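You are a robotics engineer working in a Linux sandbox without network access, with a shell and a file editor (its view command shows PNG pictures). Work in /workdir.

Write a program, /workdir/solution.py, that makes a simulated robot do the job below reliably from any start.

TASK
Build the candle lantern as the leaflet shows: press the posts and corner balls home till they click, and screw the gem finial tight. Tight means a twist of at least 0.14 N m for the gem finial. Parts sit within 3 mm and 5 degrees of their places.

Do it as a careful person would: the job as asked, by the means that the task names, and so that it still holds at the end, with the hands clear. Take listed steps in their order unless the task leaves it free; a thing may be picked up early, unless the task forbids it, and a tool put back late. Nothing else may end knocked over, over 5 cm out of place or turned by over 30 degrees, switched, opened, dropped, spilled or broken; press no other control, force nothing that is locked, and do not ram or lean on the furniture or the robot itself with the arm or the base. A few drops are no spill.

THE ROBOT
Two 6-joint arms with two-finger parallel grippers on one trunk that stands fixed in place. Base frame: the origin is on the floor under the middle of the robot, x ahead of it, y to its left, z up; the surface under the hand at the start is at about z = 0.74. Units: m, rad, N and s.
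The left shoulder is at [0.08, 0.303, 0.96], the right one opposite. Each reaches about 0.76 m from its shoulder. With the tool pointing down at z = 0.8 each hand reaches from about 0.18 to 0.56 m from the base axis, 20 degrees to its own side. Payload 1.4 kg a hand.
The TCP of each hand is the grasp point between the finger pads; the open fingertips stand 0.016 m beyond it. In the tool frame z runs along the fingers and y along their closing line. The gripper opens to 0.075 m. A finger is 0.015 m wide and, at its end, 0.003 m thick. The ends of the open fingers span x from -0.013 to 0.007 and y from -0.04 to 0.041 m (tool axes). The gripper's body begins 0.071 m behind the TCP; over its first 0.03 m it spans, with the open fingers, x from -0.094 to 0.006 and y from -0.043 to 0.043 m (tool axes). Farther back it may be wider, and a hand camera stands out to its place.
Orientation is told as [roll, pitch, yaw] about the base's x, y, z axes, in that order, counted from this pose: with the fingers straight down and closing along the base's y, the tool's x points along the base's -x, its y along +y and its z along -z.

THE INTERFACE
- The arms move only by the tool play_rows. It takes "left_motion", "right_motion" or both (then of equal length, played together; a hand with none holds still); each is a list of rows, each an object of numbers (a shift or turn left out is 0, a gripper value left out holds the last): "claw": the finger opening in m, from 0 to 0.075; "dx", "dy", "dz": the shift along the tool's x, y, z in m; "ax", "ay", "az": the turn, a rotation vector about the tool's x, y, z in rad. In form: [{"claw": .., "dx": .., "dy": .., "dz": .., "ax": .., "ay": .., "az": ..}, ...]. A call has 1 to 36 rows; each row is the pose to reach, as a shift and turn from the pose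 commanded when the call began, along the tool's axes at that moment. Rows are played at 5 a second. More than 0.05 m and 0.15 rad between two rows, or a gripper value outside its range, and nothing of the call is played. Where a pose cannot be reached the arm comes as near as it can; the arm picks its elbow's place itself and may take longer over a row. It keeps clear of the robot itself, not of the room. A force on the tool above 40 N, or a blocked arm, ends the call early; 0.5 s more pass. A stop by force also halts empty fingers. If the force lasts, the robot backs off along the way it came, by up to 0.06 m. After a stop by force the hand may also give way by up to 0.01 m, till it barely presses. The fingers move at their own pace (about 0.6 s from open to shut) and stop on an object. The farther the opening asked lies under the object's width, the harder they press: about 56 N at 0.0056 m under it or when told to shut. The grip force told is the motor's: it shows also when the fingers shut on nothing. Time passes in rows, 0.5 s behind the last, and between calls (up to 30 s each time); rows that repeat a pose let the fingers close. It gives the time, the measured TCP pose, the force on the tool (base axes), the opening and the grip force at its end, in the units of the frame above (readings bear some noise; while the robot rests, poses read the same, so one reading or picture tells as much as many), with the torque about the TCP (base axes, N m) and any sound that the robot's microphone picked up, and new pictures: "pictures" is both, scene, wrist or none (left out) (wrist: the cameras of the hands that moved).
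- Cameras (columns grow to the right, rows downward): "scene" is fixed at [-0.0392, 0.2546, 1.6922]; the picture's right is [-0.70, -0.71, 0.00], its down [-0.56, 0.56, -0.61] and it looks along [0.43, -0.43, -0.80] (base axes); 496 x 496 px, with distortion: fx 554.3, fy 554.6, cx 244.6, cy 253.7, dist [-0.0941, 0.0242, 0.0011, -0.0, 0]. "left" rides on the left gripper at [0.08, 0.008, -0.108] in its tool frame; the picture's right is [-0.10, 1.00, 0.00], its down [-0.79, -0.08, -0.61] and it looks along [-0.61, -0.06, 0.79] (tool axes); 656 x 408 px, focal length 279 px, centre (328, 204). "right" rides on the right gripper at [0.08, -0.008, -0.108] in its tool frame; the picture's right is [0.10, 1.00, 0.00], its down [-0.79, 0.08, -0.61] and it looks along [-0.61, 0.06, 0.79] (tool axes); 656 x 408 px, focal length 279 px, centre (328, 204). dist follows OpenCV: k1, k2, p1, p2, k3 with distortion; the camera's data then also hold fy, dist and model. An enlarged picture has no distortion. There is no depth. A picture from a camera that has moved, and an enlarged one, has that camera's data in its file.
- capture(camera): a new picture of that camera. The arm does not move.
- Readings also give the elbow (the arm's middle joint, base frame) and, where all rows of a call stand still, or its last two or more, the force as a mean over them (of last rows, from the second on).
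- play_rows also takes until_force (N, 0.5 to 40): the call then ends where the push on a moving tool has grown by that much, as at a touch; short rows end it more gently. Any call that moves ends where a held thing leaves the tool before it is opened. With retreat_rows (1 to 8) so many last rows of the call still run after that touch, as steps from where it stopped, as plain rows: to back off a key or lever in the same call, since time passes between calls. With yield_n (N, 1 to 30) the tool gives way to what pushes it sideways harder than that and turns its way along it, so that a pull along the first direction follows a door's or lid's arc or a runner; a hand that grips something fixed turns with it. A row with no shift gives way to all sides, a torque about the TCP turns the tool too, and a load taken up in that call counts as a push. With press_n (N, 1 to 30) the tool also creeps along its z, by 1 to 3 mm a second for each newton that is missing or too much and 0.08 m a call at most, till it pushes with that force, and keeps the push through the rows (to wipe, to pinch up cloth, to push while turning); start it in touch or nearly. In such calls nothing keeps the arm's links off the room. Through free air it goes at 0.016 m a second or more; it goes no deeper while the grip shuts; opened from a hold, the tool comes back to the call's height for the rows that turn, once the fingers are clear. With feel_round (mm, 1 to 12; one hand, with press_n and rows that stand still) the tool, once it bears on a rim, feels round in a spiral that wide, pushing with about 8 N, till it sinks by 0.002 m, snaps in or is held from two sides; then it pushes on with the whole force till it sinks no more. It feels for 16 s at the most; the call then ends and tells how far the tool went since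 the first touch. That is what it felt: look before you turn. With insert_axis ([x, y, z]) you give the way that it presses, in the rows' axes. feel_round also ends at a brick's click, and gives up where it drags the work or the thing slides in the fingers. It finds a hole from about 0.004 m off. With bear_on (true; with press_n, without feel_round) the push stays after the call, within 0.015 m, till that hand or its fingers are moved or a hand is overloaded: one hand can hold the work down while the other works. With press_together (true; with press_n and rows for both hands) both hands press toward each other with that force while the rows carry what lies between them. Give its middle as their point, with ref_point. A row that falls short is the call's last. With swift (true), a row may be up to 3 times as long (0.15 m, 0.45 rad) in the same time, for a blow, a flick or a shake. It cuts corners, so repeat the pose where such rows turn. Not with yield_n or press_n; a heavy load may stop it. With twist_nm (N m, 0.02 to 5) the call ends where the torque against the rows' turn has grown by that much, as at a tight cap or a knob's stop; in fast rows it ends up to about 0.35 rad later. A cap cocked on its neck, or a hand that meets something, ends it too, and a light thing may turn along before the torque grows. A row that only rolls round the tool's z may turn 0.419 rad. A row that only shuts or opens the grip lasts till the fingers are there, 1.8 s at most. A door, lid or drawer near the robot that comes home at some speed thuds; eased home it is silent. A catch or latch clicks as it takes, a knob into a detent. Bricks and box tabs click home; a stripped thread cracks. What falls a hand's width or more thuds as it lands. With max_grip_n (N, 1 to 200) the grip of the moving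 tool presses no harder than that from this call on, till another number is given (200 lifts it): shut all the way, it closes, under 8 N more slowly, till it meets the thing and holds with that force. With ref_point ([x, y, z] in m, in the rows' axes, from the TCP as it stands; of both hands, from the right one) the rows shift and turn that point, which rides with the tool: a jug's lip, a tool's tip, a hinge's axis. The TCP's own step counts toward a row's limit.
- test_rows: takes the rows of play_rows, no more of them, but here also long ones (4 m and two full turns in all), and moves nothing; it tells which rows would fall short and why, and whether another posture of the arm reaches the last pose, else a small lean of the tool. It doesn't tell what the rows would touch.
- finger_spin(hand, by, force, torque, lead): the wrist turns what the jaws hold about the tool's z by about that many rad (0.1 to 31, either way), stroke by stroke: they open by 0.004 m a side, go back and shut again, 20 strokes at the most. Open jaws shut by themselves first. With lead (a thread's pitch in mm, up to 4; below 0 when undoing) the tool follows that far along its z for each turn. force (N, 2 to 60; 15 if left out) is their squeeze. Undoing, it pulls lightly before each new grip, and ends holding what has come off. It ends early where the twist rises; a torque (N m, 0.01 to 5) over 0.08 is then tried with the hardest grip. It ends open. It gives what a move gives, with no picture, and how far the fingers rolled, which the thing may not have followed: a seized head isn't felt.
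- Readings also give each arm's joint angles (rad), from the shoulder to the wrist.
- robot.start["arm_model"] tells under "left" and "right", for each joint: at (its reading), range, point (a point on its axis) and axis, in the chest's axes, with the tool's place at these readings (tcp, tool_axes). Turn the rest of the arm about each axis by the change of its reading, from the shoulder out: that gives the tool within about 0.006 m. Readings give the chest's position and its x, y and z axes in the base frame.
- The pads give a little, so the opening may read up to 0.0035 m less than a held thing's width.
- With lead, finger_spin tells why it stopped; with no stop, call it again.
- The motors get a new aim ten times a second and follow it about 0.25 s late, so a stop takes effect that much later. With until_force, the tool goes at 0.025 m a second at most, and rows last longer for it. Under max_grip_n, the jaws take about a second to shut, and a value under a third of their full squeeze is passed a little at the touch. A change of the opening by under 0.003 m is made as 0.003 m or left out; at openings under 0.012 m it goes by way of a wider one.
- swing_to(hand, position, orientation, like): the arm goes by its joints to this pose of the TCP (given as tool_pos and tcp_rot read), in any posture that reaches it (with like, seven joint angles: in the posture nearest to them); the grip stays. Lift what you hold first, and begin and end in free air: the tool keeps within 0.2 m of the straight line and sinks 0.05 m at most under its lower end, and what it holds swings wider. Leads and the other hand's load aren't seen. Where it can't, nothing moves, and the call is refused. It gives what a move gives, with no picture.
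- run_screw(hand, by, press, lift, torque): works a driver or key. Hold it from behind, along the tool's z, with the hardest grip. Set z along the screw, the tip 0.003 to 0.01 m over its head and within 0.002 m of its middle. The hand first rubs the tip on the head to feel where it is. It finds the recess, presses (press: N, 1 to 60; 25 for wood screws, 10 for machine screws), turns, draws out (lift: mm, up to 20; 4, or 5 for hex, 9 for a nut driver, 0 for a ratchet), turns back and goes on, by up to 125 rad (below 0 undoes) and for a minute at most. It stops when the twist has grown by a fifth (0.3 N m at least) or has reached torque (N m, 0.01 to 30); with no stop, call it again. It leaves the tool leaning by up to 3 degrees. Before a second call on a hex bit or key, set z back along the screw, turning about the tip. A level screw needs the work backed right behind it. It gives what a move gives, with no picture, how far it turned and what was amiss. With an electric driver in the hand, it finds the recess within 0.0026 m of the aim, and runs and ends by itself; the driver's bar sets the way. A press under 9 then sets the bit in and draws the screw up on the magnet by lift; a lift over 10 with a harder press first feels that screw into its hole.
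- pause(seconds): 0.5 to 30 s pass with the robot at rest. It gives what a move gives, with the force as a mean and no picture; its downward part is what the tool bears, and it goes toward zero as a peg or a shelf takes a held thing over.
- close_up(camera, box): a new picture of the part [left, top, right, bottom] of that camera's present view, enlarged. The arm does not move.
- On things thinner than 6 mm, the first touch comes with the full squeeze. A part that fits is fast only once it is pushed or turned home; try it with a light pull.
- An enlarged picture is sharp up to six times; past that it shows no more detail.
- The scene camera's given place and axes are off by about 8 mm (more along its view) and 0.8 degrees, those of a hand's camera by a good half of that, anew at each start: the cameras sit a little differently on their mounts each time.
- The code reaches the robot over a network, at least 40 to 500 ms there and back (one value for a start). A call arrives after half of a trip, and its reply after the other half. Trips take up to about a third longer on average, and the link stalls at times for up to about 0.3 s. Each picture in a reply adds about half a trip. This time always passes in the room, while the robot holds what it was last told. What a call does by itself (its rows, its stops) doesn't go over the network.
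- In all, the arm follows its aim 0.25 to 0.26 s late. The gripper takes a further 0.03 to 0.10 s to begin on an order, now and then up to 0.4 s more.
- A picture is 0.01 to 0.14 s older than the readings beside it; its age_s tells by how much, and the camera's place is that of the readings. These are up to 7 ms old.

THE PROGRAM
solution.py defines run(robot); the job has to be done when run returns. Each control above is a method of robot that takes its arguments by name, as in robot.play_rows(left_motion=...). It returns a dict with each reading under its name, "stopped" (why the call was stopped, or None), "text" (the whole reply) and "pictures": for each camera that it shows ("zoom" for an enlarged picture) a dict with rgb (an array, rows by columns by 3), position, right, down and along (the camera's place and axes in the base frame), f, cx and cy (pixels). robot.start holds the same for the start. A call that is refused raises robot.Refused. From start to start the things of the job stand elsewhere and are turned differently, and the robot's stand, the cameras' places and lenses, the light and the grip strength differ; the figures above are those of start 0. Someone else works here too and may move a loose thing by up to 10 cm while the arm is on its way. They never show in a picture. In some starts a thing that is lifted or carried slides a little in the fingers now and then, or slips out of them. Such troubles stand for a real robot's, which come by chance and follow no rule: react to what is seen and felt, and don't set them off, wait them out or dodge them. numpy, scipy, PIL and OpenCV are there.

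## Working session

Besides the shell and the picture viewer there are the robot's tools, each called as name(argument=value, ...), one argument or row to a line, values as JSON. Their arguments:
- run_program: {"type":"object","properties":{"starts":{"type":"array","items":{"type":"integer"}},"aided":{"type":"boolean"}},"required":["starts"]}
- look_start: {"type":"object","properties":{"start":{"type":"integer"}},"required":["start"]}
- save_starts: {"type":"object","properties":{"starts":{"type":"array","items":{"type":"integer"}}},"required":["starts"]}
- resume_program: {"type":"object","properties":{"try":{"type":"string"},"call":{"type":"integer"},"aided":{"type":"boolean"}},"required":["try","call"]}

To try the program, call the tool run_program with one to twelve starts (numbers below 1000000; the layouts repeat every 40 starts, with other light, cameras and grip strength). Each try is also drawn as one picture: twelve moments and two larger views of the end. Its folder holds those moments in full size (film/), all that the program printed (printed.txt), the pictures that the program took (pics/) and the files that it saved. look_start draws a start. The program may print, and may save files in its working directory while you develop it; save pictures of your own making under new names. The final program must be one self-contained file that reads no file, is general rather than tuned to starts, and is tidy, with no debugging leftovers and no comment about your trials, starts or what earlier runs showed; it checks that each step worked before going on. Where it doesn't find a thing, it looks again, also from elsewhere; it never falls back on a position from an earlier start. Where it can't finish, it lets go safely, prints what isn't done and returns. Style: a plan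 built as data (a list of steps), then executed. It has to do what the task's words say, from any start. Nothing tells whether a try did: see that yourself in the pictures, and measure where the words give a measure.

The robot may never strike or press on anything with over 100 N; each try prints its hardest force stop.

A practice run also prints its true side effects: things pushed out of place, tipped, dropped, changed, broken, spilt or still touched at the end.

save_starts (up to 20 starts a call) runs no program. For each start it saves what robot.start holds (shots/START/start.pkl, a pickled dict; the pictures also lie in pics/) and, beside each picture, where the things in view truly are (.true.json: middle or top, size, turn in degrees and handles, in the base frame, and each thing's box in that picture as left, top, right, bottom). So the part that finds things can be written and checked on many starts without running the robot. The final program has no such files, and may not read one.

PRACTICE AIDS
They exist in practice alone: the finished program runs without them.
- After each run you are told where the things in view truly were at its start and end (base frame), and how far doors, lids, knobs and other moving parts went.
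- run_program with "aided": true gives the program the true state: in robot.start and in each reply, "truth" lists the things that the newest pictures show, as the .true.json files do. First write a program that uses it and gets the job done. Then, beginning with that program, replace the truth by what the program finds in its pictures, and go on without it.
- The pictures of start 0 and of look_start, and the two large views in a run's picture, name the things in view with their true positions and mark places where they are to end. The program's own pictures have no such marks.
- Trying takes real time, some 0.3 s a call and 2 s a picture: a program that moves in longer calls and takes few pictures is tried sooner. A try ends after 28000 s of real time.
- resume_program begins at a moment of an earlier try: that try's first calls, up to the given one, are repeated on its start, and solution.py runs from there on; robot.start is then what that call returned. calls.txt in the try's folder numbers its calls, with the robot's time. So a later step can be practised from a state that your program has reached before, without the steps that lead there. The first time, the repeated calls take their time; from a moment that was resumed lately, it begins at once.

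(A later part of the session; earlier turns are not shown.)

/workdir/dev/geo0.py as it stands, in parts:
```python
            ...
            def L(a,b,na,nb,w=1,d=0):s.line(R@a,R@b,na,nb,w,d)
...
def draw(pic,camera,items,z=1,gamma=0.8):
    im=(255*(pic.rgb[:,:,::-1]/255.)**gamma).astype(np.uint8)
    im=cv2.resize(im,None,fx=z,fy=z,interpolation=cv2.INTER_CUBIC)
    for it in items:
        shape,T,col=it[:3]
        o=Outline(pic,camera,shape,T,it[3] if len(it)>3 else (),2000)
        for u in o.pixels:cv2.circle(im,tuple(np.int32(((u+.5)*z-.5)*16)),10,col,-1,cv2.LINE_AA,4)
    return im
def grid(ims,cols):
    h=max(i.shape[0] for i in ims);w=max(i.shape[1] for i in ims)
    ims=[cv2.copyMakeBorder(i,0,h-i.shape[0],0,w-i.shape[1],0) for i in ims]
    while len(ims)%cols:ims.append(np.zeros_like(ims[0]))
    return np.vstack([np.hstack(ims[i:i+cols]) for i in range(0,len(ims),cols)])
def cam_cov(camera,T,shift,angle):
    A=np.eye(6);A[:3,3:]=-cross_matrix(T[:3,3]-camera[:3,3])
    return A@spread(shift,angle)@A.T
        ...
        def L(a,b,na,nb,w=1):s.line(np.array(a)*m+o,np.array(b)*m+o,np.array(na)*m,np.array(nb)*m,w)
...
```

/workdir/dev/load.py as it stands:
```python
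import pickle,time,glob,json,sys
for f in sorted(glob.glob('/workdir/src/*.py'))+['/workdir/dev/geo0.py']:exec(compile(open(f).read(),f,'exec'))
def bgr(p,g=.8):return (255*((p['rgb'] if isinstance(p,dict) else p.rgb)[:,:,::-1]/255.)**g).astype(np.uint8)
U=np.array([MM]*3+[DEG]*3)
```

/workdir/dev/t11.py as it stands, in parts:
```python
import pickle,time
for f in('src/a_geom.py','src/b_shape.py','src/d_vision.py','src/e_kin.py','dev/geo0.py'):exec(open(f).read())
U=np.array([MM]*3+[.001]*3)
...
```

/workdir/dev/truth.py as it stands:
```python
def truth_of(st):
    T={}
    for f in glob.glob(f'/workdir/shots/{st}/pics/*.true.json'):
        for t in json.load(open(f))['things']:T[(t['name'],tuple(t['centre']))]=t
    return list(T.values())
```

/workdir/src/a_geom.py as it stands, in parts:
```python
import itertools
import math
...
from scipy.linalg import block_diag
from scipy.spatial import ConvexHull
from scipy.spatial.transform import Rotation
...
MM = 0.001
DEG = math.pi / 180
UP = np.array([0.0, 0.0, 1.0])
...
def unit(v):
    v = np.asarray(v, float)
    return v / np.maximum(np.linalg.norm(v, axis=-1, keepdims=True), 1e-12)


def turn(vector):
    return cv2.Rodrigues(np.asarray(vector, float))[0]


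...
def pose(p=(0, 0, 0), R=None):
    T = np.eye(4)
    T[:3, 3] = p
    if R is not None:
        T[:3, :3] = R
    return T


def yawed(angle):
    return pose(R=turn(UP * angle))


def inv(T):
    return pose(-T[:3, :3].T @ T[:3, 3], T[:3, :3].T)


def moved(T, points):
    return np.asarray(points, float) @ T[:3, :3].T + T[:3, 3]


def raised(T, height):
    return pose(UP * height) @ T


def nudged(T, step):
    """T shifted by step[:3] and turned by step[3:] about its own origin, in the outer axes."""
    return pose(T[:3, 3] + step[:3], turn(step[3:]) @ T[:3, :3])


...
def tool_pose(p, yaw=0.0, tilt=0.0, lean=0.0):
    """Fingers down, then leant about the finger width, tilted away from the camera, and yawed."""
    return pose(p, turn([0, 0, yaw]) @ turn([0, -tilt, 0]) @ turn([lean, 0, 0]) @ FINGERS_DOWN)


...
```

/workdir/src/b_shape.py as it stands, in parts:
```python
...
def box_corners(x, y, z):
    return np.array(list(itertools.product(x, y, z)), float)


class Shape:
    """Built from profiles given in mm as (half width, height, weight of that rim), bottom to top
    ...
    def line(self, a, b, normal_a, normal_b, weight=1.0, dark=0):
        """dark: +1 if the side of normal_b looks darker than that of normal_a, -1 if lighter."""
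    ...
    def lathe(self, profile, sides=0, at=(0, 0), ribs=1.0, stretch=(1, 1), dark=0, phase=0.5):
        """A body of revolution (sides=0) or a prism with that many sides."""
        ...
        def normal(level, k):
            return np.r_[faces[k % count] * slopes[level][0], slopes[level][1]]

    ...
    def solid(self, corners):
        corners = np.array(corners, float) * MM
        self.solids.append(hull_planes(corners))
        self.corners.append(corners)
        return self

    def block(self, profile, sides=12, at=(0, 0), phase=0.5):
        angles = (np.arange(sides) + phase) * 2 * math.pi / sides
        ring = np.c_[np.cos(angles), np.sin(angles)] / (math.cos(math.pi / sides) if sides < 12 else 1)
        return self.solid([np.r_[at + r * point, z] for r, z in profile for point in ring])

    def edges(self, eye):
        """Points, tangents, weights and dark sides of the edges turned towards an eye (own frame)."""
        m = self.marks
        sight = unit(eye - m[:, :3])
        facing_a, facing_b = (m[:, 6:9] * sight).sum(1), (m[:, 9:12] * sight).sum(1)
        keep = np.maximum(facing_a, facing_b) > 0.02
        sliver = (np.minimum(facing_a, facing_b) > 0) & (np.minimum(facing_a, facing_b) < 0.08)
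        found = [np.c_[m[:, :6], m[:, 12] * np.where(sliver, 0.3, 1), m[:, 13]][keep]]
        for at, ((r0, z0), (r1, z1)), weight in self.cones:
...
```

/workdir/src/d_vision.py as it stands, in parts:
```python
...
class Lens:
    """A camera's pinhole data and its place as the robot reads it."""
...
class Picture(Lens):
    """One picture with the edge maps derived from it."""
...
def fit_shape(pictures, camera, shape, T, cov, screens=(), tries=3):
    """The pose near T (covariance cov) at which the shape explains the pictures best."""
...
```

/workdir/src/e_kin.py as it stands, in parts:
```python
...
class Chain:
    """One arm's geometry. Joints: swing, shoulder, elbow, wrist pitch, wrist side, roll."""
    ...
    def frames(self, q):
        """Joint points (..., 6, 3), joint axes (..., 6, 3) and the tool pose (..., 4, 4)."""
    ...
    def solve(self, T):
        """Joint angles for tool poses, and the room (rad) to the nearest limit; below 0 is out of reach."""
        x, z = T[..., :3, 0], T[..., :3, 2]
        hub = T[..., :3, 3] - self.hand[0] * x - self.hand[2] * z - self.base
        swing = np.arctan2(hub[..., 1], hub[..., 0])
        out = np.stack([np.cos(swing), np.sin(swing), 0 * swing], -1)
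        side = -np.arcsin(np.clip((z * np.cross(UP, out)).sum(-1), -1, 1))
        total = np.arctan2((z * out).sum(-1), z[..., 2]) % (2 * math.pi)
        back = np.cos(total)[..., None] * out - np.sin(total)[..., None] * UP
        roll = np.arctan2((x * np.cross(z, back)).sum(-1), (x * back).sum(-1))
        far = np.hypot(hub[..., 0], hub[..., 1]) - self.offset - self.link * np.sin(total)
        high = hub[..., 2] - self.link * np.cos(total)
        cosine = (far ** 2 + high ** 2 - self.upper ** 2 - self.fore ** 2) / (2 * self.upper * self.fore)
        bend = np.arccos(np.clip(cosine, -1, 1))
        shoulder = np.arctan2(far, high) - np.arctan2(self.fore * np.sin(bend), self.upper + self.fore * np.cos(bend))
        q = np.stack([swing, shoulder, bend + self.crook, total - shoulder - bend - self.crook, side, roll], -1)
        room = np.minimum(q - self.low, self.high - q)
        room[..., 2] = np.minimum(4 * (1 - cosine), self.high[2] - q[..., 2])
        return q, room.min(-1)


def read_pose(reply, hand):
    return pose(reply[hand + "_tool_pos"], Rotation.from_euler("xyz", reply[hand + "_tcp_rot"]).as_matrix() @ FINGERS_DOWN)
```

View /workdir/tmp/a.png

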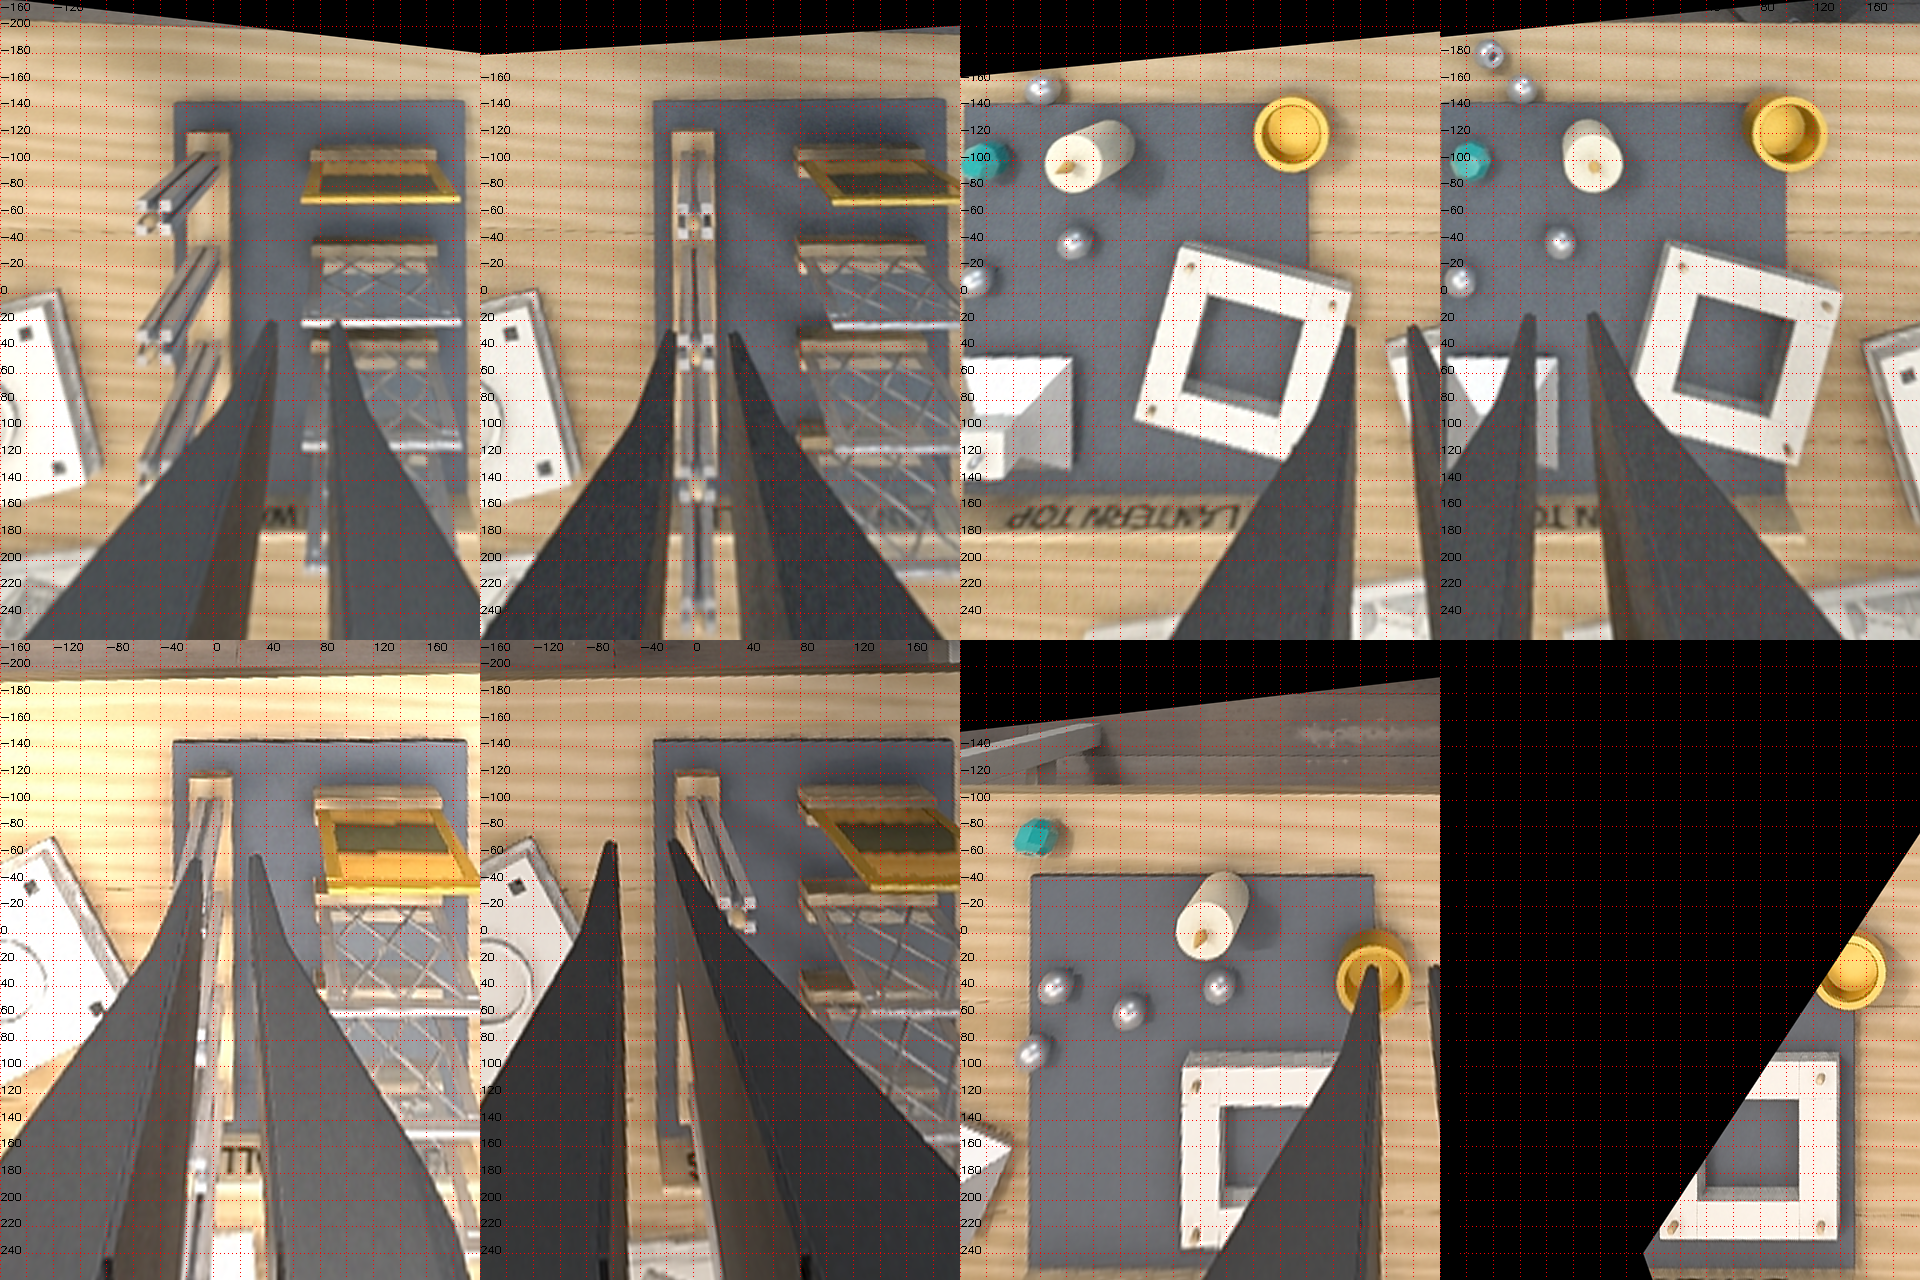

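```bash
cd /workdir
python3 - <<'E'
s=open('/workdir/src/b_shape.py').read()
s=s.replace('''    def edges(self, eye):''','''    def box(self, x, y, z, top=1.0, foot=0.2, ribs=0.3):
        profile = [(0, z[0], 0), (1, z[0], foot), (1, z[1], top), (0, z[1], 0)]
        self.lathe(profile, 4, (np.mean(x), np.mean(y)), ribs, (np.ptp(x) / 2, np.ptp(y) / 2))
        return self.solid(box_corners(x, y, z))

    def edges(self, eye):''')
open('/workdir/src/b_shape.py','w').write(s)
E
cat > src/c_parts.py <<'E'


# ---------------------------------------------------------------------------
# The kit (mm; each part's z is up as it sits in the lantern)
# ---------------------------------------------------------------------------

TABLE = 0.74
MAT = 8 * MM
CORNERS = np.array([(1, 1), (-1, 1), (-1, -1), (1, -1)])
QUARTERS = [turn(UP * k * math.pi / 2) for k in range(4)]
RACK_PLACES = (-102, -34, 34, 102)
X, Y, Z = np.eye(3)


def plinth_shape():
    s = Shape().lathe([(0, 1, 0), (70, 1, 0.2), (70, 5, 0.5), (66, 5, 0), (66, 21, 1), (0, 21, 0)], 4, ribs=0.5)
    s.lathe([(66, 21, 0), (31.7, 21, 0.2), (31.7, 26, 0.6), (27.1, 26, 0.6), (27.1, 21, 0)], ribs=0)
    for corner in CORNERS:
        s.lathe([(9, 21, 0), (5.25, 21, 2), (5.25, 10, 0)], 4, 50 * corner, ribs=0, dark=1)
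    return s.block([(66, 0), (66, 21)], 4).block([(70, 0), (70, 5)], 4).block([(31.7, 21), (31.7, 26)])


def cup_shape():
    s = Shape().lathe([(0, 0, 0), (26, 0, 0.7), (26, 24, 1), (21.1, 24, 1), (19.6, 22.5, 0)])
    return s.block([(26, 0), (26, 24)])


def candle_shape():
    s = Shape().lathe([(0, 0, 0), (19, 0, 1), (19, 45.5, 0), (18.4, 46.5, 1), (0, 46.5, 0)])
    s.lathe([(2, 47, 0), (4.5, 52, 0), (0.7, 67, 0)])
    return s.block([(19, 0), (19, 46)]).block([(3.5, 46), (0.5, 67)], 4)


def post_shape():
    s = Shape()
    for R in QUARTERS:
        s.line(R @ (9, 9, 0), R @ (9, 9, 98), R @ X, R @ Y)
        for out, side in (R.T[:2], R.T[1::-1]):
            foot, flare, mouth = 9 * out + 2 * side, 9 * out + 2 * side + 94 * Z, 9 * out + 4 * side + 98 * Z
            s.line(foot, flare, out, -side, 0.7).line(flare, mouth, out, Z / 2 - side)
            s.line(mouth, 9 * (out + side) + 98 * Z, out, Z, 2).line(mouth, 4 * (out + side) + 98 * Z, Z, Z / 2 - side, 2)
            s.line(foot, 9 * (out + side), out, -Z, 2)
        s.solid(np.vstack([box_corners((2, 9), (2, 9), (0, 94)), box_corners((4, 9), (4, 9), (98,))]) @ R.T)
    s.lathe([(9, 98, 0), (3.7, 98, 1), (3.7, 103, 0), (2.2, 105, 1), (0, 105, 0)]).block([(3.7, 98), (3.7, 103), (2.2, 105)])
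    s.lathe([(0, -12, 0), (3.5, -12, 1), (5, -10, 1), (5, 0, 0)], 4)
    return s.block([(3.5, -12), (5, -10), (5, 0)], 4).block([(4, 0), (4, 98)], 4)


def pane_shape():
    s = Shape(3).box((-44, 44), (-1.5, 1.5), (0, 98), 1, 1, 1)
    window = np.array([(-36, 0, 8), (36, 0, 8), (36, 0, 90), (-36, 0, 90)])
    for face, (a, b) in itertools.product((Y, -Y), zip(window, np.roll(window, -1, 0))):
        s.line(a + 1.5 * face, b + 1.5 * face, face, face + 0.01 * (49 * Z - (a + b) / 2), 0.5)
    return s


def frame_shape():
    s = Shape().lathe([(37, 14, 0), (37, 0, 0.3), (64, 0, 0.5), (64, 14, 1), (37, 14, 1), (37, 0, 0)], 4, ribs=0.5)
    for corner, R in zip(CORNERS, QUARTERS):
        s.lathe([(9, 14, 0), (2.9, 14, 1), (2.9, 20.6, 0), (2, 21.7, 1), (0, 21.7, 0)], 0, 53 * corner)
        s.solid(box_corners((37, 64), (-64, 64), (0, 14)) @ R.T).block([(2.9, 14), (2.9, 21.7)], 4, 53 * corner)
    return s


def ball_shape():
    s = Shape(1).lathe([(3.2, 0, 0), (3.2, -7, 0.5), (4.2, -8, 1), (8.26, -8, 1), (11.5, -2, 0)], ribs=0)
    s.spheres.append((11.5 * MM, -8 * MM))
    return s.block([(8.26, -8), (11, -3), (11, 3), (8, 8), (3, 11)])


def roof_shape():
    s = Shape().lathe([(0, 0, 0), (40, 0, 1), (15, 18, 0.7), (15, 34, 1), (0, 34, 0)], 4)
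    s.lathe([(9, 34, 0), (2.4, 34, 1), (2.4, 42, 0), (1.8, 43, 0.5), (0, 43, 0)]).block([(2.2, 34), (2.2, 43)], 4)
    return s.block([(40, 0), (15, 18)], 4).block([(15, 18), (15, 34)], 4).block([(36, -10), (36, 0)], 4)


def finial_shape():
    profile = [(7.8, 0), (13, 5), (13, 16), (7.5, 24)]
    s = Shape(1.5).lathe([(0, 0, 0)] + [(*p, 1) for p in profile] + [(0, 24, 0)], 8)
    return s.lathe([(2.6, 3, 0), (2.6, 0, 2), (7, 0, 0)], ribs=0, dark=-1).block(profile, 8)


def rack_shape():
    """The tray of the walls; its origin is on the table, in the middle of the row of posts."""
    s = Shape(6).box((-143, 150), (-30, 188), (0, 8), ribs=0).box((150, 156), (-30, 188), (0, 32), 0.3, 0, 0.3)
    s.box((-120, 120), (-15.5, 15.5), (8, 22), 0.7)
    for x, side in itertools.product(RACK_PLACES, (1, -1)):
        s.box((x + 2 * side, x + 8 * side)[::side], (76, 164), (8, 20), 0.3, 0.1)
    return s


def tray_shape():
    return Shape(6).box((-145, 145), (-128.5, 128.5), (0, 8), ribs=0).box((145, 151), (-128.5, 128.5), (0, 32), 0.3, 0, 0.3)


# A finger's sections: z, the x of its back edge, and the y of its inner and outer face.
FINGER = np.array([(16, -6.5, 0, 2.8), (-11, -30, 0.8, 7.6), (-25, -53, 1.7, 13.5), (-35, -95, 2.4, 17.6),
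                   (-50, -95, 3, 24)])
FINGER_FRONT = 5.6


@functools.lru_cache(maxsize=None)
def hand_shape(opening):
    """The gripper at an opening in whole tenths of a mm; its edges are those that its own camera sees."""
    s = Shape()
    for side in (1, -1):
        def at(x, y, z):
            return x, side * (y + opening / 20), z
        for a, b, other, weight in (((0, 16), (2.8, 16), Z, 3), ((2.8, 16), (7.6, -11), side * Y, 1),
                                    ((7.6, -11), (19.7, -40), side * Y, 1), ((0, 16), (0.8, -11), -side * Y, 0.3),
                                    ((0.8, -11), (2.7, -40), -side * Y, 0.3)):
            s.line(at(FINGER_FRONT, *a), at(FINGER_FRONT, *b), X, other, weight)
        s.line(at(-6.5, 0, 16), at(-30.3, 0.7, -12), -side * Y, Z - X).line(at(-6.5, 0, 16), at(FINGER_FRONT, 0, 16), -side * Y, Z)
        for pair in zip(FINGER, FINGER[1:]):
            s.solid([at(x, y, z) for z, back, *faces in pair for x in (back, FINGER_FRONT) for y in faces])
    half = max(46, opening / 20 + 24)
    s.solid(box_corners((-97, 8), (-half, half), (-85, -50))).solid(box_corners((-97, -10), (-33, 33), (-200, -85)))
    return s


class Kind:
    """spins: how many turns about z look the same (0: round). rests: (tilt, height of the origin) of each way
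    it can lie. width, pinches: the thickness it is gripped by and where (it is gripped along its y)."""

    def __init__(self, shape, spins, rests=((0, 0),), width=0, pinches=(), depth=8):
        self.shape, self.spins, self.width, self.depth = shape, spins, width * MM, depth * MM
        self.rests = [pose(UP * height * MM, turn(Y * tilt * DEG)) for tilt, height in rests]
        self.pinches = np.array(pinches) * MM
        self.corners = np.vstack(shape.corners)
        self.middle = (self.corners.min(0) + self.corners.max(0)) / 2
        self.radius = np.linalg.norm(self.corners - self.middle, axis=1).max()
        self.turns = np.array([yawed(a) for a in np.linspace(0, 2 * math.pi, spins or 24, endpoint=False)])


RACK, TRAY, PLINTH = Kind(rack_shape(), 1), Kind(tray_shape(), 1), Kind(plinth_shape(), 4)
CUP = Kind(cup_shape(), 0, ((0, 0), (180, 24), (90, 26)), 52, [(0, 0, 15)])
CANDLE = Kind(candle_shape(), 0, ((0, 0), (90, 19)), 38, [(0, 0, 36)], 9)
POST = Kind(post_shape(), 4, ((90, 9),), 18, [(0, 0, 86)], 10)
PANE = Kind(pane_shape(), 2, (), 3, [(x, 0, 87) for x in (0, -20, 20)], 10)
FRAME = Kind(frame_shape(), 4, ((0, 0),), 27, [(0, 50.5, 8), (0, -50.5, 8)], 5)
BALL = Kind(ball_shape(), 0, ((0, 8), (180, 11.5)), 23, [(0, 0, 0)], 5)
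ROOF = Kind(roof_shape(), 4, ((0, 10),), 30, [(0, 0, 27)], 6)
FINIAL = Kind(finial_shape(), 8, ((0, 0), (180, 24), (90, 13), (124.5, 19.8)), 26, [(0, 0, 11)], 6)
E
sed -i 's/^import itertools/import functools\nimport itertools/' src/a_geom.py
cat > dev/t13.py <<'E'
exec(open('/workdir/dev/load.py').read());exec(open('dev/truth.py').read())
ims=[]
for st,idx in((0,(5,17,14)),(12,(5,17,14))):
    tr=truth_of(st);L=pickle.load(open(f'runs/011_start{st}/log.pkl','rb'))['log']
    P=[t for t in tr if 'post' in t['name']];F=pose([*np.mean([t['centre'][:2] for t in P],0),.74])@yawed((P[0]['yaw']+90)*DEG)
    for n,i in enumerate(idx):
        e=L[i];pic=Picture(e['pic']);cam=pic.read_pose;S=pickle.load(open(f'shots/{st}/start.pkl','rb'))
        tool=cam@inv(Lens(S['pictures'][e['h']]).read_pose)@read_pose(S,e['h']);hs=hand_shape(120)
        tool=fit_shape([pic],cam,hs,tool,cam_cov(cam,tool,4*MM,.5*DEG)).T;sc=[(hs,tool,1*MM)]
        K,T=(RACK,F) if n<2 else (TRAY,pose([.405,-.485,.74]) if st==0 else pose([.505,-.43,.74]))
        t=time.time();f=fit_shape([pic],cam,K.shape,T,cam_cov(cam,T,8*MM,2.5*DEG),sc);print(f.support,f.seen,time.time()-t)
        it=[(K.shape,f.T,(0,0,255),sc),(hs,tool,(0,255,0))]
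        if n<2:it+=[(PANE.shape,f.T@pose([x*MM,.12,.008])@yawed(math.pi/2),(255,0,0),sc) for x in RACK_PLACES[:2]]
        ims.append(draw(pic,cam,it,1.5)[:450])
cv2.imwrite('tmp/a.png',grid(ims,2))
E
python3 dev/t13.py
```

```text
0.522801985563898 0.7566844711389749 0.1502070426940918
0.5409938072155164 0.8093971102247071 0.09741377830505371
0.5130770983060547 0.9084654212183162 0.09252023696899414
0.5835964557033009 0.6459577578788451 0.08681774139404297
0.5342638575290992 0.6820612383978522 0.09315276145935059
0.7672590479708827 0.5972729327184514 0.05137228965759277
```

View /workdir/tmp/a.png

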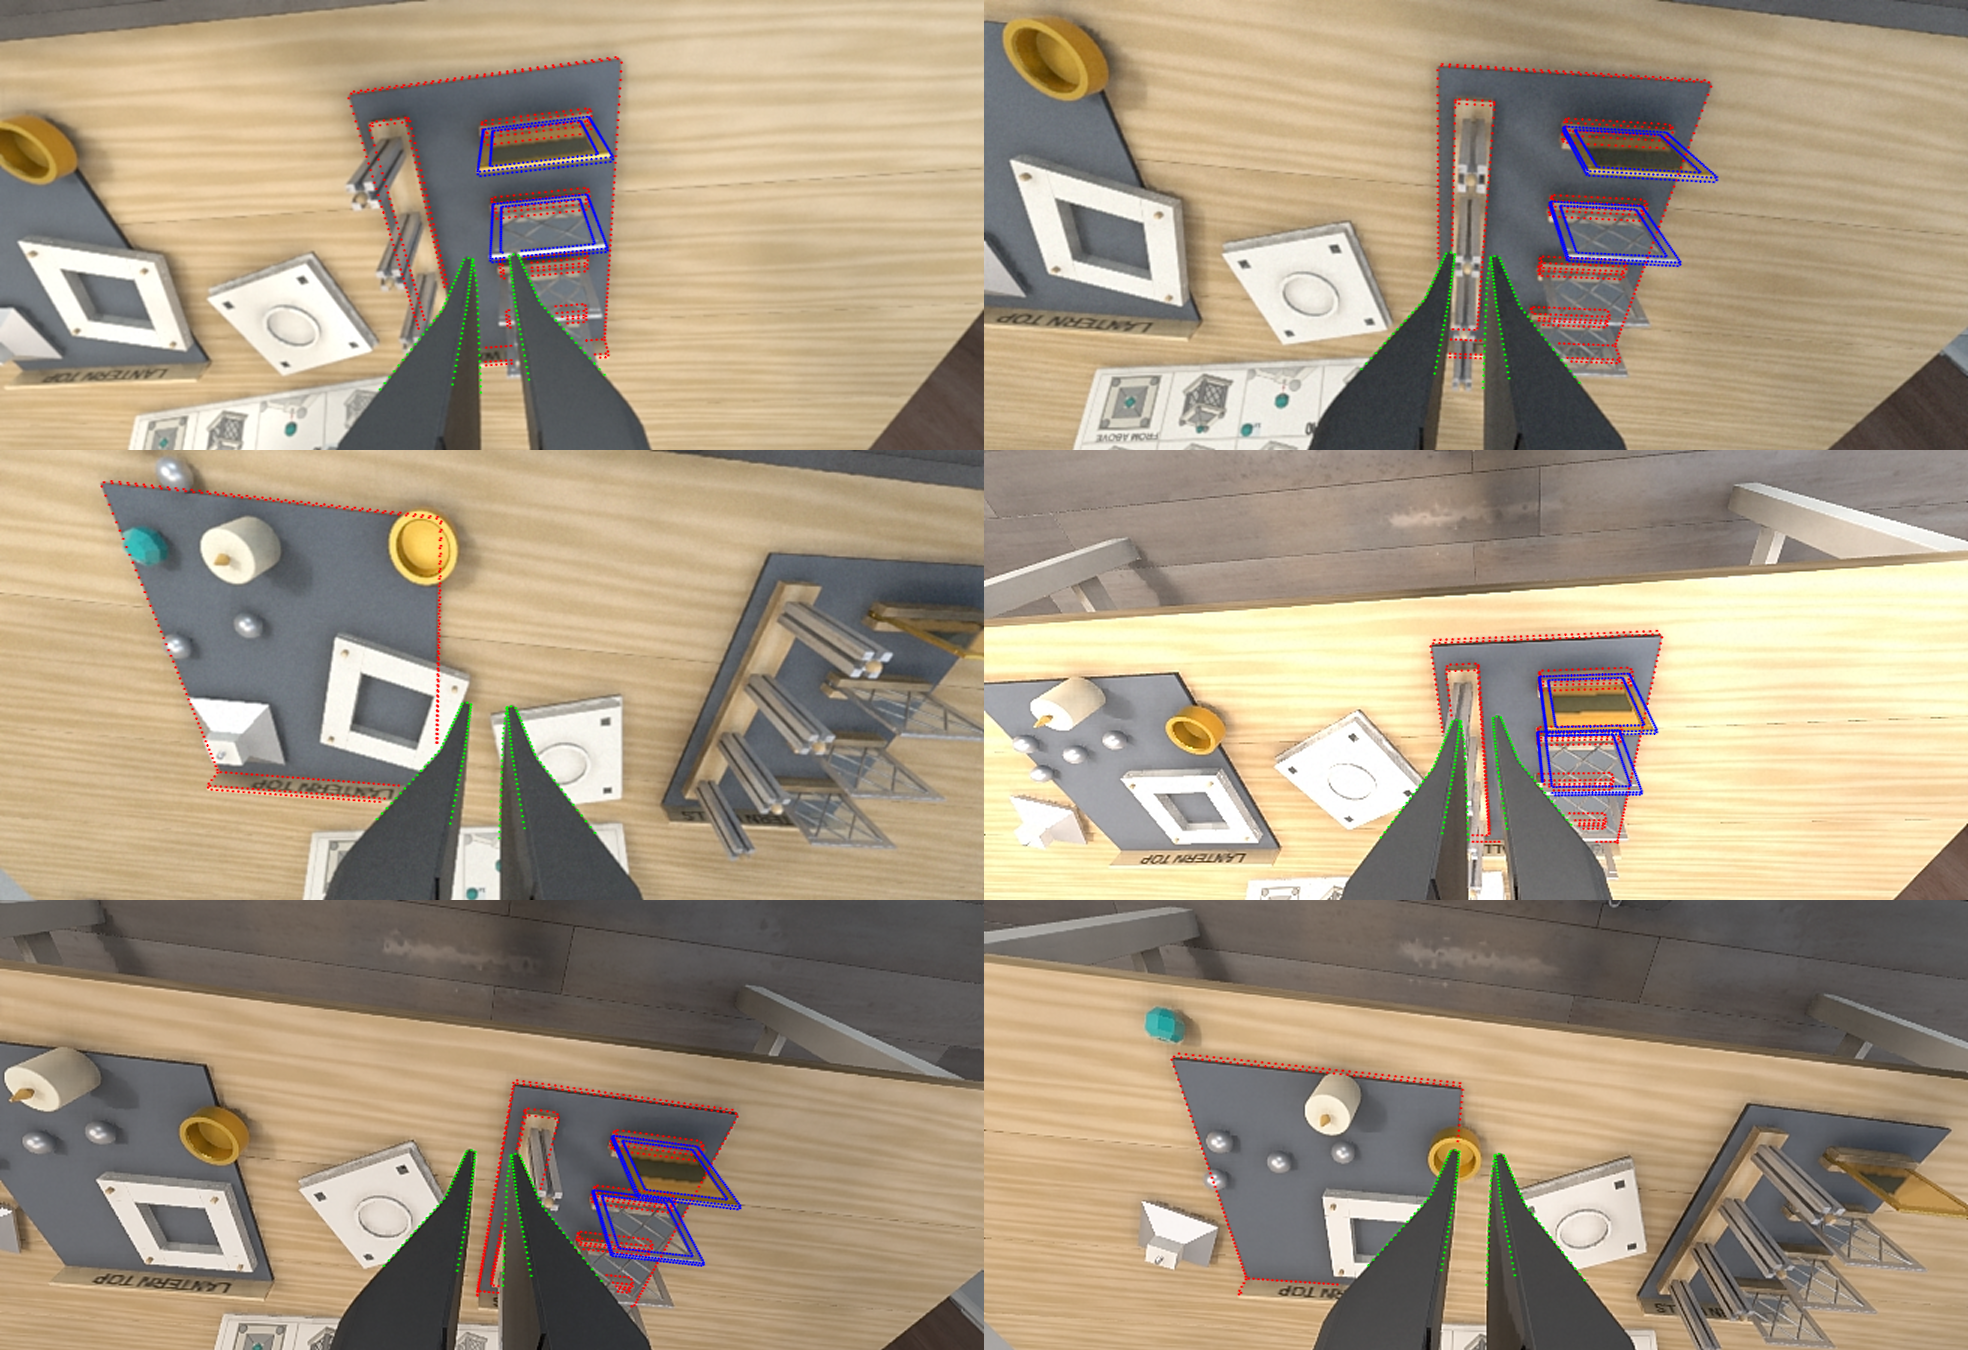

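```bash
cd /workdir && python3 - <<'E'
s=open('src/e_kin.py').read()
s=s.replace("np.minimum(4 * (1 - cosine), self.high[2] - q[..., 2])","np.minimum(0.8 * (1 - cosine), self.high[2] - q[..., 2])")
open('src/e_kin.py','w').write(s)
s=open('src/c_parts.py').read()
a=s.index("class Kind:")
s=s[:a]+'''class Kind:
    """spins: how many turns about z look the same (0: round). rests: tilt and height of the origin for each way
    that it can lie. It is gripped along its y, where it is width thick, at one of the pinches (x, y, z, cost),
    with the fingertips reaching depth beyond. entry: how far above its seat it comes clear."""

    def __init__(self, shape, spins, rests=((0, 0),), width=0, pinches=(), depth=0, entry=0, leans=(0,)):
        self.shape, self.spins, self.width, self.entry = shape, spins, width * MM, entry * MM
        self.rests = [pose(UP * height * MM, turn(Y * tilt * DEG)) for tilt, height in rests]
        self.corners = np.vstack(shape.corners)
        self.middle = (self.corners.min(0) + self.corners.max(0)) / 2
        self.radius = np.linalg.norm(self.corners - self.middle, axis=1).max()
        self.turns = np.array([yawed(a) for a in np.linspace(0, 2 * math.pi, spins or 24, endpoint=False)])
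        self.pad = np.array([-1, 0, FINGER[0, 0] - depth]) * MM
        ways = list(itertools.product(pinches, np.arange(-180, 180, 12), leans))
        self.grasps = np.array([tool_pose(np.array(pinch[:3]) * MM, 0, tilt * DEG, lean * DEG) @ pose(-self.pad)
                                for pinch, tilt, lean in ways])
        self.awkward = np.array([pinch[3] + (lean / 20) ** 2 for pinch, _, lean in ways])


RACK, TRAY, PLINTH = Kind(rack_shape(), 1), Kind(tray_shape(), 1), Kind(plinth_shape(), 4)
CUP = Kind(cup_shape(), 0, ((0, 0), (180, 24), (90, 26)), 52, [(0, 0, 17, 0)], 8, 5)
CANDLE = Kind(candle_shape(), 0, ((0, 0), (90, 19)), 38, [(0, 0, 36, 0), (0, 0, 14, 0.5)], 9, 21)
POST = Kind(post_shape(), 4, ((90, 9),), 18, [(0, 0, 87, 0), (0, 0, 45, 3)], 8, 12)
PANE = Kind(pane_shape(), 2, (), 3, [(0, 0, 88, 0), (18, 0, 88, 1), (-18, 0, 88, 1)], 10, 105)
FRAME = Kind(frame_shape(), 4, ((0, 0),), 27, [(0, y, z, z / 2 - 4) for y in (50.5, -50.5) for z in (8, 10)], 5, 7)
BALL = Kind(ball_shape(), 0, ((0, 8), (180, 11.5)), 23, [(0, 0, 0, 0)], 4.5, 8, (0, -20, 20))
ROOF = Kind(roof_shape(), 4, ((0, 10),), 30, [(0, 0, 27, 0)], 6, 20)
FINIAL = Kind(finial_shape(), 8, ((0, 0), (180, 24), (90, 13), (124.5, 19.8)), 26, [(0, 0, 11, 0)], 6, 9)
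'''
open('src/c_parts.py','w').write(s)
E
cat > src/h_room.py <<'E'


# ---------------------------------------------------------------------------
# Clearance and paths
# ---------------------------------------------------------------------------

CELL = 2.5 * MM
GRID_CORNER, GRID_SIZE = np.array([-0.15, -0.95]), np.array([420, 760])
MARGINS = np.array([0, 1, 2, 4, 6, 8, 12, 18, 24])
STAND = Shape().solid(box_corners((-80, 152), (-442, 442), (740, 862)))
NEVER = 1e6


@functools.lru_cache(maxsize=None)
def hand_spheres(opening):
    """Spheres (x, y, z, radius) in the tool frame that cover the hand at an opening in whole mm."""
    spheres = []
    for z in (16, 11, 5, -2, -11, -20, -28, -35, -48):
        back, inner, outer = (np.interp(-z, -FINGER[:, 0], FINGER[:, k]) for k in (1, 2, 3))
        for x in np.linspace(back, FINGER_FRONT, min(7, 2 + int((FINGER_FRONT - back) / 10))):
            faces = (inner, outer) if x in (back, FINGER_FRONT) else (outer,)
            spheres += [(x, side * (opening / 2 + y), z, 0) for side in (1, -1) for y in faces]
    half = max(46, opening / 2 + 24) - 14
    spheres += [(x, y, -68, 18) for x in np.linspace(-82, -8, 4) for y in np.linspace(-half, half, 4)]
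    spheres += [(-52, 0, -100, 40), (-44, 0, -135, 34), (-44, 0, -170, 36), (-44, 0, -200, 36)]
    spheres += [(0, 0, -130, 10), (25, 0, -125, 10), (50, 0, -120, 10), (84, 0, -112, 24)]
    return np.array(spheres) * MM


def cover(kind, T):
    """Spheres that stand for a part at pose T."""
    corners = kind.corners[ConvexHull(kind.corners).vertices]
    points = np.array([(a + (b - a) * k / 4) for a, b in itertools.combinations(corners, 2) for k in range(5)])
    points = points[np.unique(np.round(points / (14 * MM)), axis=0, return_index=True)[1]]
    return np.c_[moved(T, np.vstack([corners, points[kind.shape.distance(points) < MM]])), np.zeros(
        len(corners) + (kind.shape.distance(points) < MM).sum())]


class Room:
    """Height maps of the given (shape, pose) pairs on the table, widened by each of the margins."""

    def __init__(self, things, other=None):
        self.other = other
        heights = np.full(GRID_SIZE, TABLE, np.float32)
        for shape, T in things + [(STAND, np.eye(4))]:
            for planes, corners in zip(shape.solids, shape.corners):
                self.paint(heights, planes @ inv(T), moved(T, corners))
        maps = [heights]
        for grow in np.diff(MARGINS):
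            maps.append(cv2.dilate(maps[-1], cv2.getStructuringElement(cv2.MORPH_ELLIPSE, (2 * grow + 1,) * 2)))
        self.maps = np.stack(maps, -1).reshape(-1, len(maps))

    @staticmethod
    def paint(heights, planes, corners):
        low, high = (np.clip((bound[:2] - GRID_CORNER) / CELL + pad, 0, GRID_SIZE).astype(int)
                     for bound, pad in ((corners.min(0), -1), (corners.max(0), 3)))
        cells = np.stack(np.mgrid[low[0]:high[0], low[1]:high[1]], -1) * CELL + GRID_CORNER
        rise = np.where(np.abs(planes[:, 2]) < 1e-4, 1e-4, planes[:, 2])
        bounds = -(cells @ planes[:, :2].T + planes[:, 3] - 0.4 * CELL * np.linalg.norm(planes[:, :2], axis=1)) / rise
        top = np.where(rise > 0, bounds, corners[:, 2].max()).min(-1)
        bottom = np.where(rise < 0, bounds, corners[:, 2].min()).max(-1)
        patch = heights[low[0]:high[0], low[1]:high[1]]
        patch[:] = np.maximum(patch, np.where(top >= bottom, top, 0))

    def heights(self, points):
        cells = np.clip(np.rint((points[..., :2] - GRID_CORNER) / CELL), 0, GRID_SIZE - 1).astype(np.int32)
        return self.maps[cells[..., 0] * GRID_SIZE[1] + cells[..., 1]]

    def clearance(self, chain, q, spheres):
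        """The least distance of the arm, with these spheres in its tool frame, to anything, at each posture."""
        joints, _, T = chain.frames(q)
        limbs = joints[:, 3:4] + (joints[:, 2:3] - joints[:, 3:4]) * np.array([0, 0.2, 0.4, 0.6])[:, None]
        points = np.concatenate([spheres[:, :3] @ T[:, :3, :3].transpose(0, 2, 1) + T[:, None, :3, 3], limbs], 1)
        radii = np.r_[spheres[:, 3], [38 * MM] * 4]
        free = np.minimum(points[..., 2:].astype(np.float32) - self.heights(points), (MARGINS + 0.4) * CELL).max(-1)
        if self.other:
            shape, place, limbs = self.other
            near = np.linalg.norm(T[:, :3, 3] - place[:3, 3], axis=1) < 0.55
            there = points[near].reshape(-1, 3)
            apart = np.minimum(shape.distance(moved(inv(place), there)),
                               (np.linalg.norm(there[:, None] - limbs[:, :3], axis=-1) - limbs[:, 3]).min(1))
            free[near] = np.minimum(free[near], apart.reshape(-1, len(radii)))
        return (free - radii).min(1)

    def costs(self, chain, tools, spheres, lifts=(), least=0.3 * MM):
        """How awkward each tool pose is, if it must also be reached when shifted by each of the lifts."""
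        shape, tools = tools.shape[:-2], tools.reshape(-1, 4, 4)
        q, room = chain.solve(tools)
        for lift in lifts:
            room = np.minimum(room, chain.solve(lift(tools))[1])
        costs = np.full(len(tools), NEVER)
        reached = np.flatnonzero((room > 0.07) & (tools[:, 2, 3] - 0.12 * tools[:, 2, 2] > TABLE + 0.05))
        for batch in np.array_split(reached, 1 + len(reached) // 500):
            if len(batch):
                free = self.clearance(chain, q[batch], spheres)
                costs[batch] = np.where(free > least, 4 * MM / (np.abs(free) + MM) + 0.012 / room[batch] ** 2
                                        + 0.1 * q[batch, 4] ** 2, NEVER)
        return costs.reshape(shape)

    def passes(self, chain, a, b, spheres, ends):
        """Whether the joint motion from a to b keeps clear; ends are (tool position, clearance) allowed near them."""
        count = 3 + int(np.abs(b - a).max() / 0.025)
        q = np.linspace(a, b, count)
        at = chain.tool(q)[:, :3, 3]
        wanted = np.min([free + 0.2 * np.linalg.norm(at - end, axis=1) - 1.5 * MM for end, free in ends], axis=0)
        return (self.clearance(chain, q, spheres) >= np.minimum(wanted, 19 * MM)).all()

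    def path(self, chain, start, goal, spheres, rng):
        """Postures that lead from start to goal, found on a small road map whose edges are checked on demand."""
        nodes = np.array([start, goal])
        tools = chain.tool(nodes)
        ends = list(zip(tools[:, :3, 3], self.clearance(chain, nodes, spheres)))
        if self.passes(chain, start, goal, spheres, ends):
            return [goal]
        for T, q in zip(tools, nodes):
            inward = unit((chain.base - T[:3, 3]) * [1, 1, 0])
            above = [raised(T, h) for h in (0.02, 0.04, 0.07, 0.1, 0.14, 0.18, 0.23)]
            above += [nudged(T, np.r_[UP * rng.uniform(0.02, 0.3) + inward * rng.uniform(-0.05, 0.15) + rng.normal(0, 0.02, 3),
                                      np.cross(UP, inward) * rng.uniform(0, 0.5)]) for _ in range(20)]
            postures, room = chain.solve(np.array(above))
            nodes = np.vstack([nodes, postures[room > 0.03], [[q[0], 0.1, 1.3, 1.1, 0, 0], [q[0], 0.1, 1.4, 1.3, 0, q[5]]]])
        nodes = np.vstack([nodes[:2], nodes[2:][self.clearance(chain, nodes[2:], spheres) > 0]])
        at = chain.tool(nodes)[:, :3, 3]
        lengths = (np.linalg.norm(at[:, None] - at, axis=-1) + 0.15 * np.linalg.norm(nodes[:, None] - nodes, axis=-1) + 0.04)
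        checked = {}
        while True:
            distance, before = dijkstra(lengths, indices=0, return_predecessors=True)
            if distance[1] > NEVER / 2:
                return None
            route = [1]
            while route[0]:
                route.insert(0, before[route[0]])
            for a, b in zip(route, route[1:]):
                if (a, b) not in checked:
                    checked[a, b] = self.passes(chain, nodes[a], nodes[b], spheres, ends)
                if not checked[a, b]:
                    lengths[a, b] = NEVER
                    break
            else:
                return list(nodes[route[1:]])
E
sed -i 's/^from scipy.spatial import ConvexHull/from scipy.sparse.csgraph import dijkstra\nfrom scipy.spatial import ConvexHull/' src/a_geom.py
cat >> dev/truth.py <<'E'
KN={'lantern plinth':PLINTH,'top frame':FRAME,'grooved post':POST,'mirror pane':PANE,'lattice pane':PANE,'candle cup':CUP,'battery candle':CANDLE,'lantern roof':ROOF,'gem finial':FINIAL}
def truth_pose(t):
    k=KN.get(t['name'],BALL);R=turn(UP*t['yaw']*DEG)
    return k,pose(t['centre'],R)@pose(-k.middle)
E
cat > dev/t14.py <<'E'
exec(open('/workdir/dev/load.py').read());exec(open('dev/truth.py').read())
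S=pickle.load(open('shots/0/start.pkl','rb'));ch={h:Chain(S['arm_model'][h],np.array([0,0,.96])) for h in('left','right')}
def up(h):return lambda T:pose(UP*h)@T
def back(T):return T@pose([0,0,-.045])
for st in range(20):
    t0=time.time();tr=truth_of(st);P=sorted([t for t in tr if 'post' in t['name']],key=lambda t:t['centre'][0])
    things=[truth_pose(t) for t in tr if 'post' not in t['name'] and 'pane' not in t['name']]
    if len(P)<4:print(st,'posts',len(P));continue
    F=pose([*np.mean([t['centre'][:2] for t in P],0),.74])@yawed((P[0]['yaw']+90)*DEG)
    posts=[(POST,F@pose([x*MM,0,.022])) for x in RACK_PLACES];panes=[(PANE,F@pose([x*MM,.12,.008])@yawed(math.pi/2)) for x in RACK_PLACES]
    wall=Shape().solid([(x,y,z) for y in(-900,900) for x,z in((155,0),(293,260),(400,0),(400,260))])
    things+=posts+panes;fixed=[(RACK.shape,F),(wall,pose(F[:3,3]))]
    L=[T for k,T in things if k is PLINTH][0];L=min((L@s for s in PLINTH.turns),key=lambda T:-T[0,1])
    cs=sorted(CORNERS,key=lambda c:-moved(L,[*(c*.05),0])[0])
    seats=[(CUP,pose([0,0,.021])),(CANDLE,pose([0,0,.025]))]+[(POST,pose([*(c*.05),.021])) for c in cs]+[(PANE,yawed(a*math.pi/2)@pose([0,.05,.021])) for a in(0,1,3,2)]+[(FRAME,pose([0,0,.119]))]+[(BALL,pose([*(c*.053),.141])) for c in cs]+[(ROOF,pose([0,0,.133])),(FINIAL,pose([0,0,.167]))]
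    built=[];out=[]
    for k,seat in seats:
        src=[i for i,(kk,T) in enumerate(things) if kk is k]
        room=Room([(kk.shape,T) for kk,T in things]+fixed+built);sp=hand_spheres(round(k.width/MM)+14);sp2=hand_spheres(round(k.width/MM)+6)
        if not src:built.append((k.shape,L@seat));continue
        i=src[0];T=things[i][1];best=(NEVER,'-',0);tl=np.arccos(-k.grasps[:,2,2]);use=np.flatnonzero(tl<1.3);G=k.grasps[use]
        for h in ch:
            pk=room.costs(ch[h],T@k.turns[:,None]@G,sp,[back,up(.03)]).min(0)
            pl=room.costs(ch[h],L@seat@k.turns[:,None]@G,sp2,[up(k.entry+.015)]).min(0)
            c=pk+pl+k.awkward[use]+(tl[use]/.6)**2;j=c.argmin()
            if c[j]<best[0]:best=(c[j],h[0],round(math.degrees(math.atan2(G[j][0,2],-G[j][2,2]))))
        out.append('%s%d(%.0f)'%(best[1],best[2],best[0]) if best[0]<NEVER else 'XX');built.append((k.shape,L@seat));things.pop(i)
    print(st,' '.join(out),'%.1fs'%(time.time()-t0))
E
python3 dev/t14.py
```

```text
0 r0(1) r0(1) r24(1) r12(1) r12(1) r24(1) XX r12(2) r24(2) l60(5) r0(1) r-12(2) r-12(2) r12(2) r12(2) 1.4s
1 r0(1) r0(1) r0(1) r12(1) r-12(1) r36(2) r24(2) r24(2) r48(3) l48(4) r0(1) r0(2) r0(2) r24(2) r0(1) 1.3s
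2 r0(1) r0(1) r12(1) l24(1) l24(1) l24(2) r36(2) l24(2) l60(5) l24(2) r0(1) r0(2) r-12(3) r24(2) r0(2) 1.3s
3 r0(1) r0(1) r12(1) r12(1) r12(1) l12(1) l36(2) r24(2) r36(2) l36(2) r0(1) r0(2) r0(2) r0(1) r0(1) 1.3s
4 r0(1) r0(1) r24(1) r24(1) r24(1) r-24(2) r60(7) r24(2) r36(2) r60(5) r12(1) r24(3) r-12(3) r24(2) r-12(2) 1.1s
5 r-12(2) r0(1) r24(1) r12(1) r12(1) r24(2) r24(2) r24(2) r36(2) r48(3) r0(1) r-12(2) r0(2) r12(1) r0(2) 0.9s
6 r0(1) r0(1) r0(1) r12(1) r24(1) r36(2) l60(5) r24(1) r36(2) l48(4) r0(1) r0(2) r0(2) r36(3) r0(2) 0.9s
7 r0(1) r0(1) r0(1) r12(1) r12(1) r24(2) XX r24(2) r36(2) r48(4) r0(1) r0(2) r-12(2) r24(2) r12(2) 0.9s
8 l-12(2) r24(2) l36(2) l24(1) l36(2) l36(2) l36(3) l24(2) XX XX r36(2) l36(5) r48(7) r36(3) r36(3) 1.0s
9 r0(1) r0(1) r24(1) r12(1) l0(1) l24(2) r24(1) r24(2) r36(2) r48(3) r0(1) r-12(2) r-12(2) r12(1) r-12(3) 1.1s
10 r0(1) r0(1) r0(1) r12(1) l12(1) l12(2) r24(2) l24(2) r36(3) l24(1) r0(1) r0(2) r0(2) r0(1) r0(1) 1.2s
11 r0(1) r0(1) r0(1) r12(1) r12(1) r24(2) r48(5) r24(1) r36(2) r48(5) r0(1) r-12(2) r0(2) r36(3) r12(2) 1.0s
12 r0(1) r0(1) r24(2) r24(2) r36(2) l48(3) l60(5) r48(3) r60(5) XX r0(1) r-24(3) r-12(3) r36(3) r24(2) 1.1s
13 r-12(2) r24(2) r36(2) r36(2) r36(3) l36(2) XX r48(3) XX XX r0(1) r36(6) r36(5) r36(2) r-24(3) 1.1s
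14 l0(1) l0(1) l-12(1) l0(1) l12(1) l24(2) l36(3) l24(1) l24(2) XX l36(2) l48(7) l-12(2) r48(4) l48(4) 1.0s
15 r0(1) r0(1) r0(1) r0(1) r12(1) r12(1) r12(1) r24(1) r24(2) l36(2) r0(1) r0(2) r0(2) r0(1) r0(1) 1.0s
16 r0(1) r0(1) r12(1) r12(1) r24(1) r36(2) r24(2) r36(2) r48(3) l48(3) r0(1) r0(2) r0(2) r24(2) r0(2) 1.0s
17 r0(1) r0(1) r24(1) r12(1) r24(1) r36(2) r60(8) r24(2) r48(3) l60(5) r0(1) r-24(5) r-12(3) r48(3) r12(2) 0.9s
18 r-12(2) r-12(2) l48(3) r36(2) l24(1) l24(2) r48(3) l36(3) l48(4) XX r24(2) r36(7) r-24(3) r36(3) r36(3) 0.9s
19 r0(1) r0(1) r0(1) r12(1) r12(1) r24(1) r24(2) r12(1) r24(2) r36(3) r0(1) r0(2) r0(2) r12(2) r0(1) 0.9s
```

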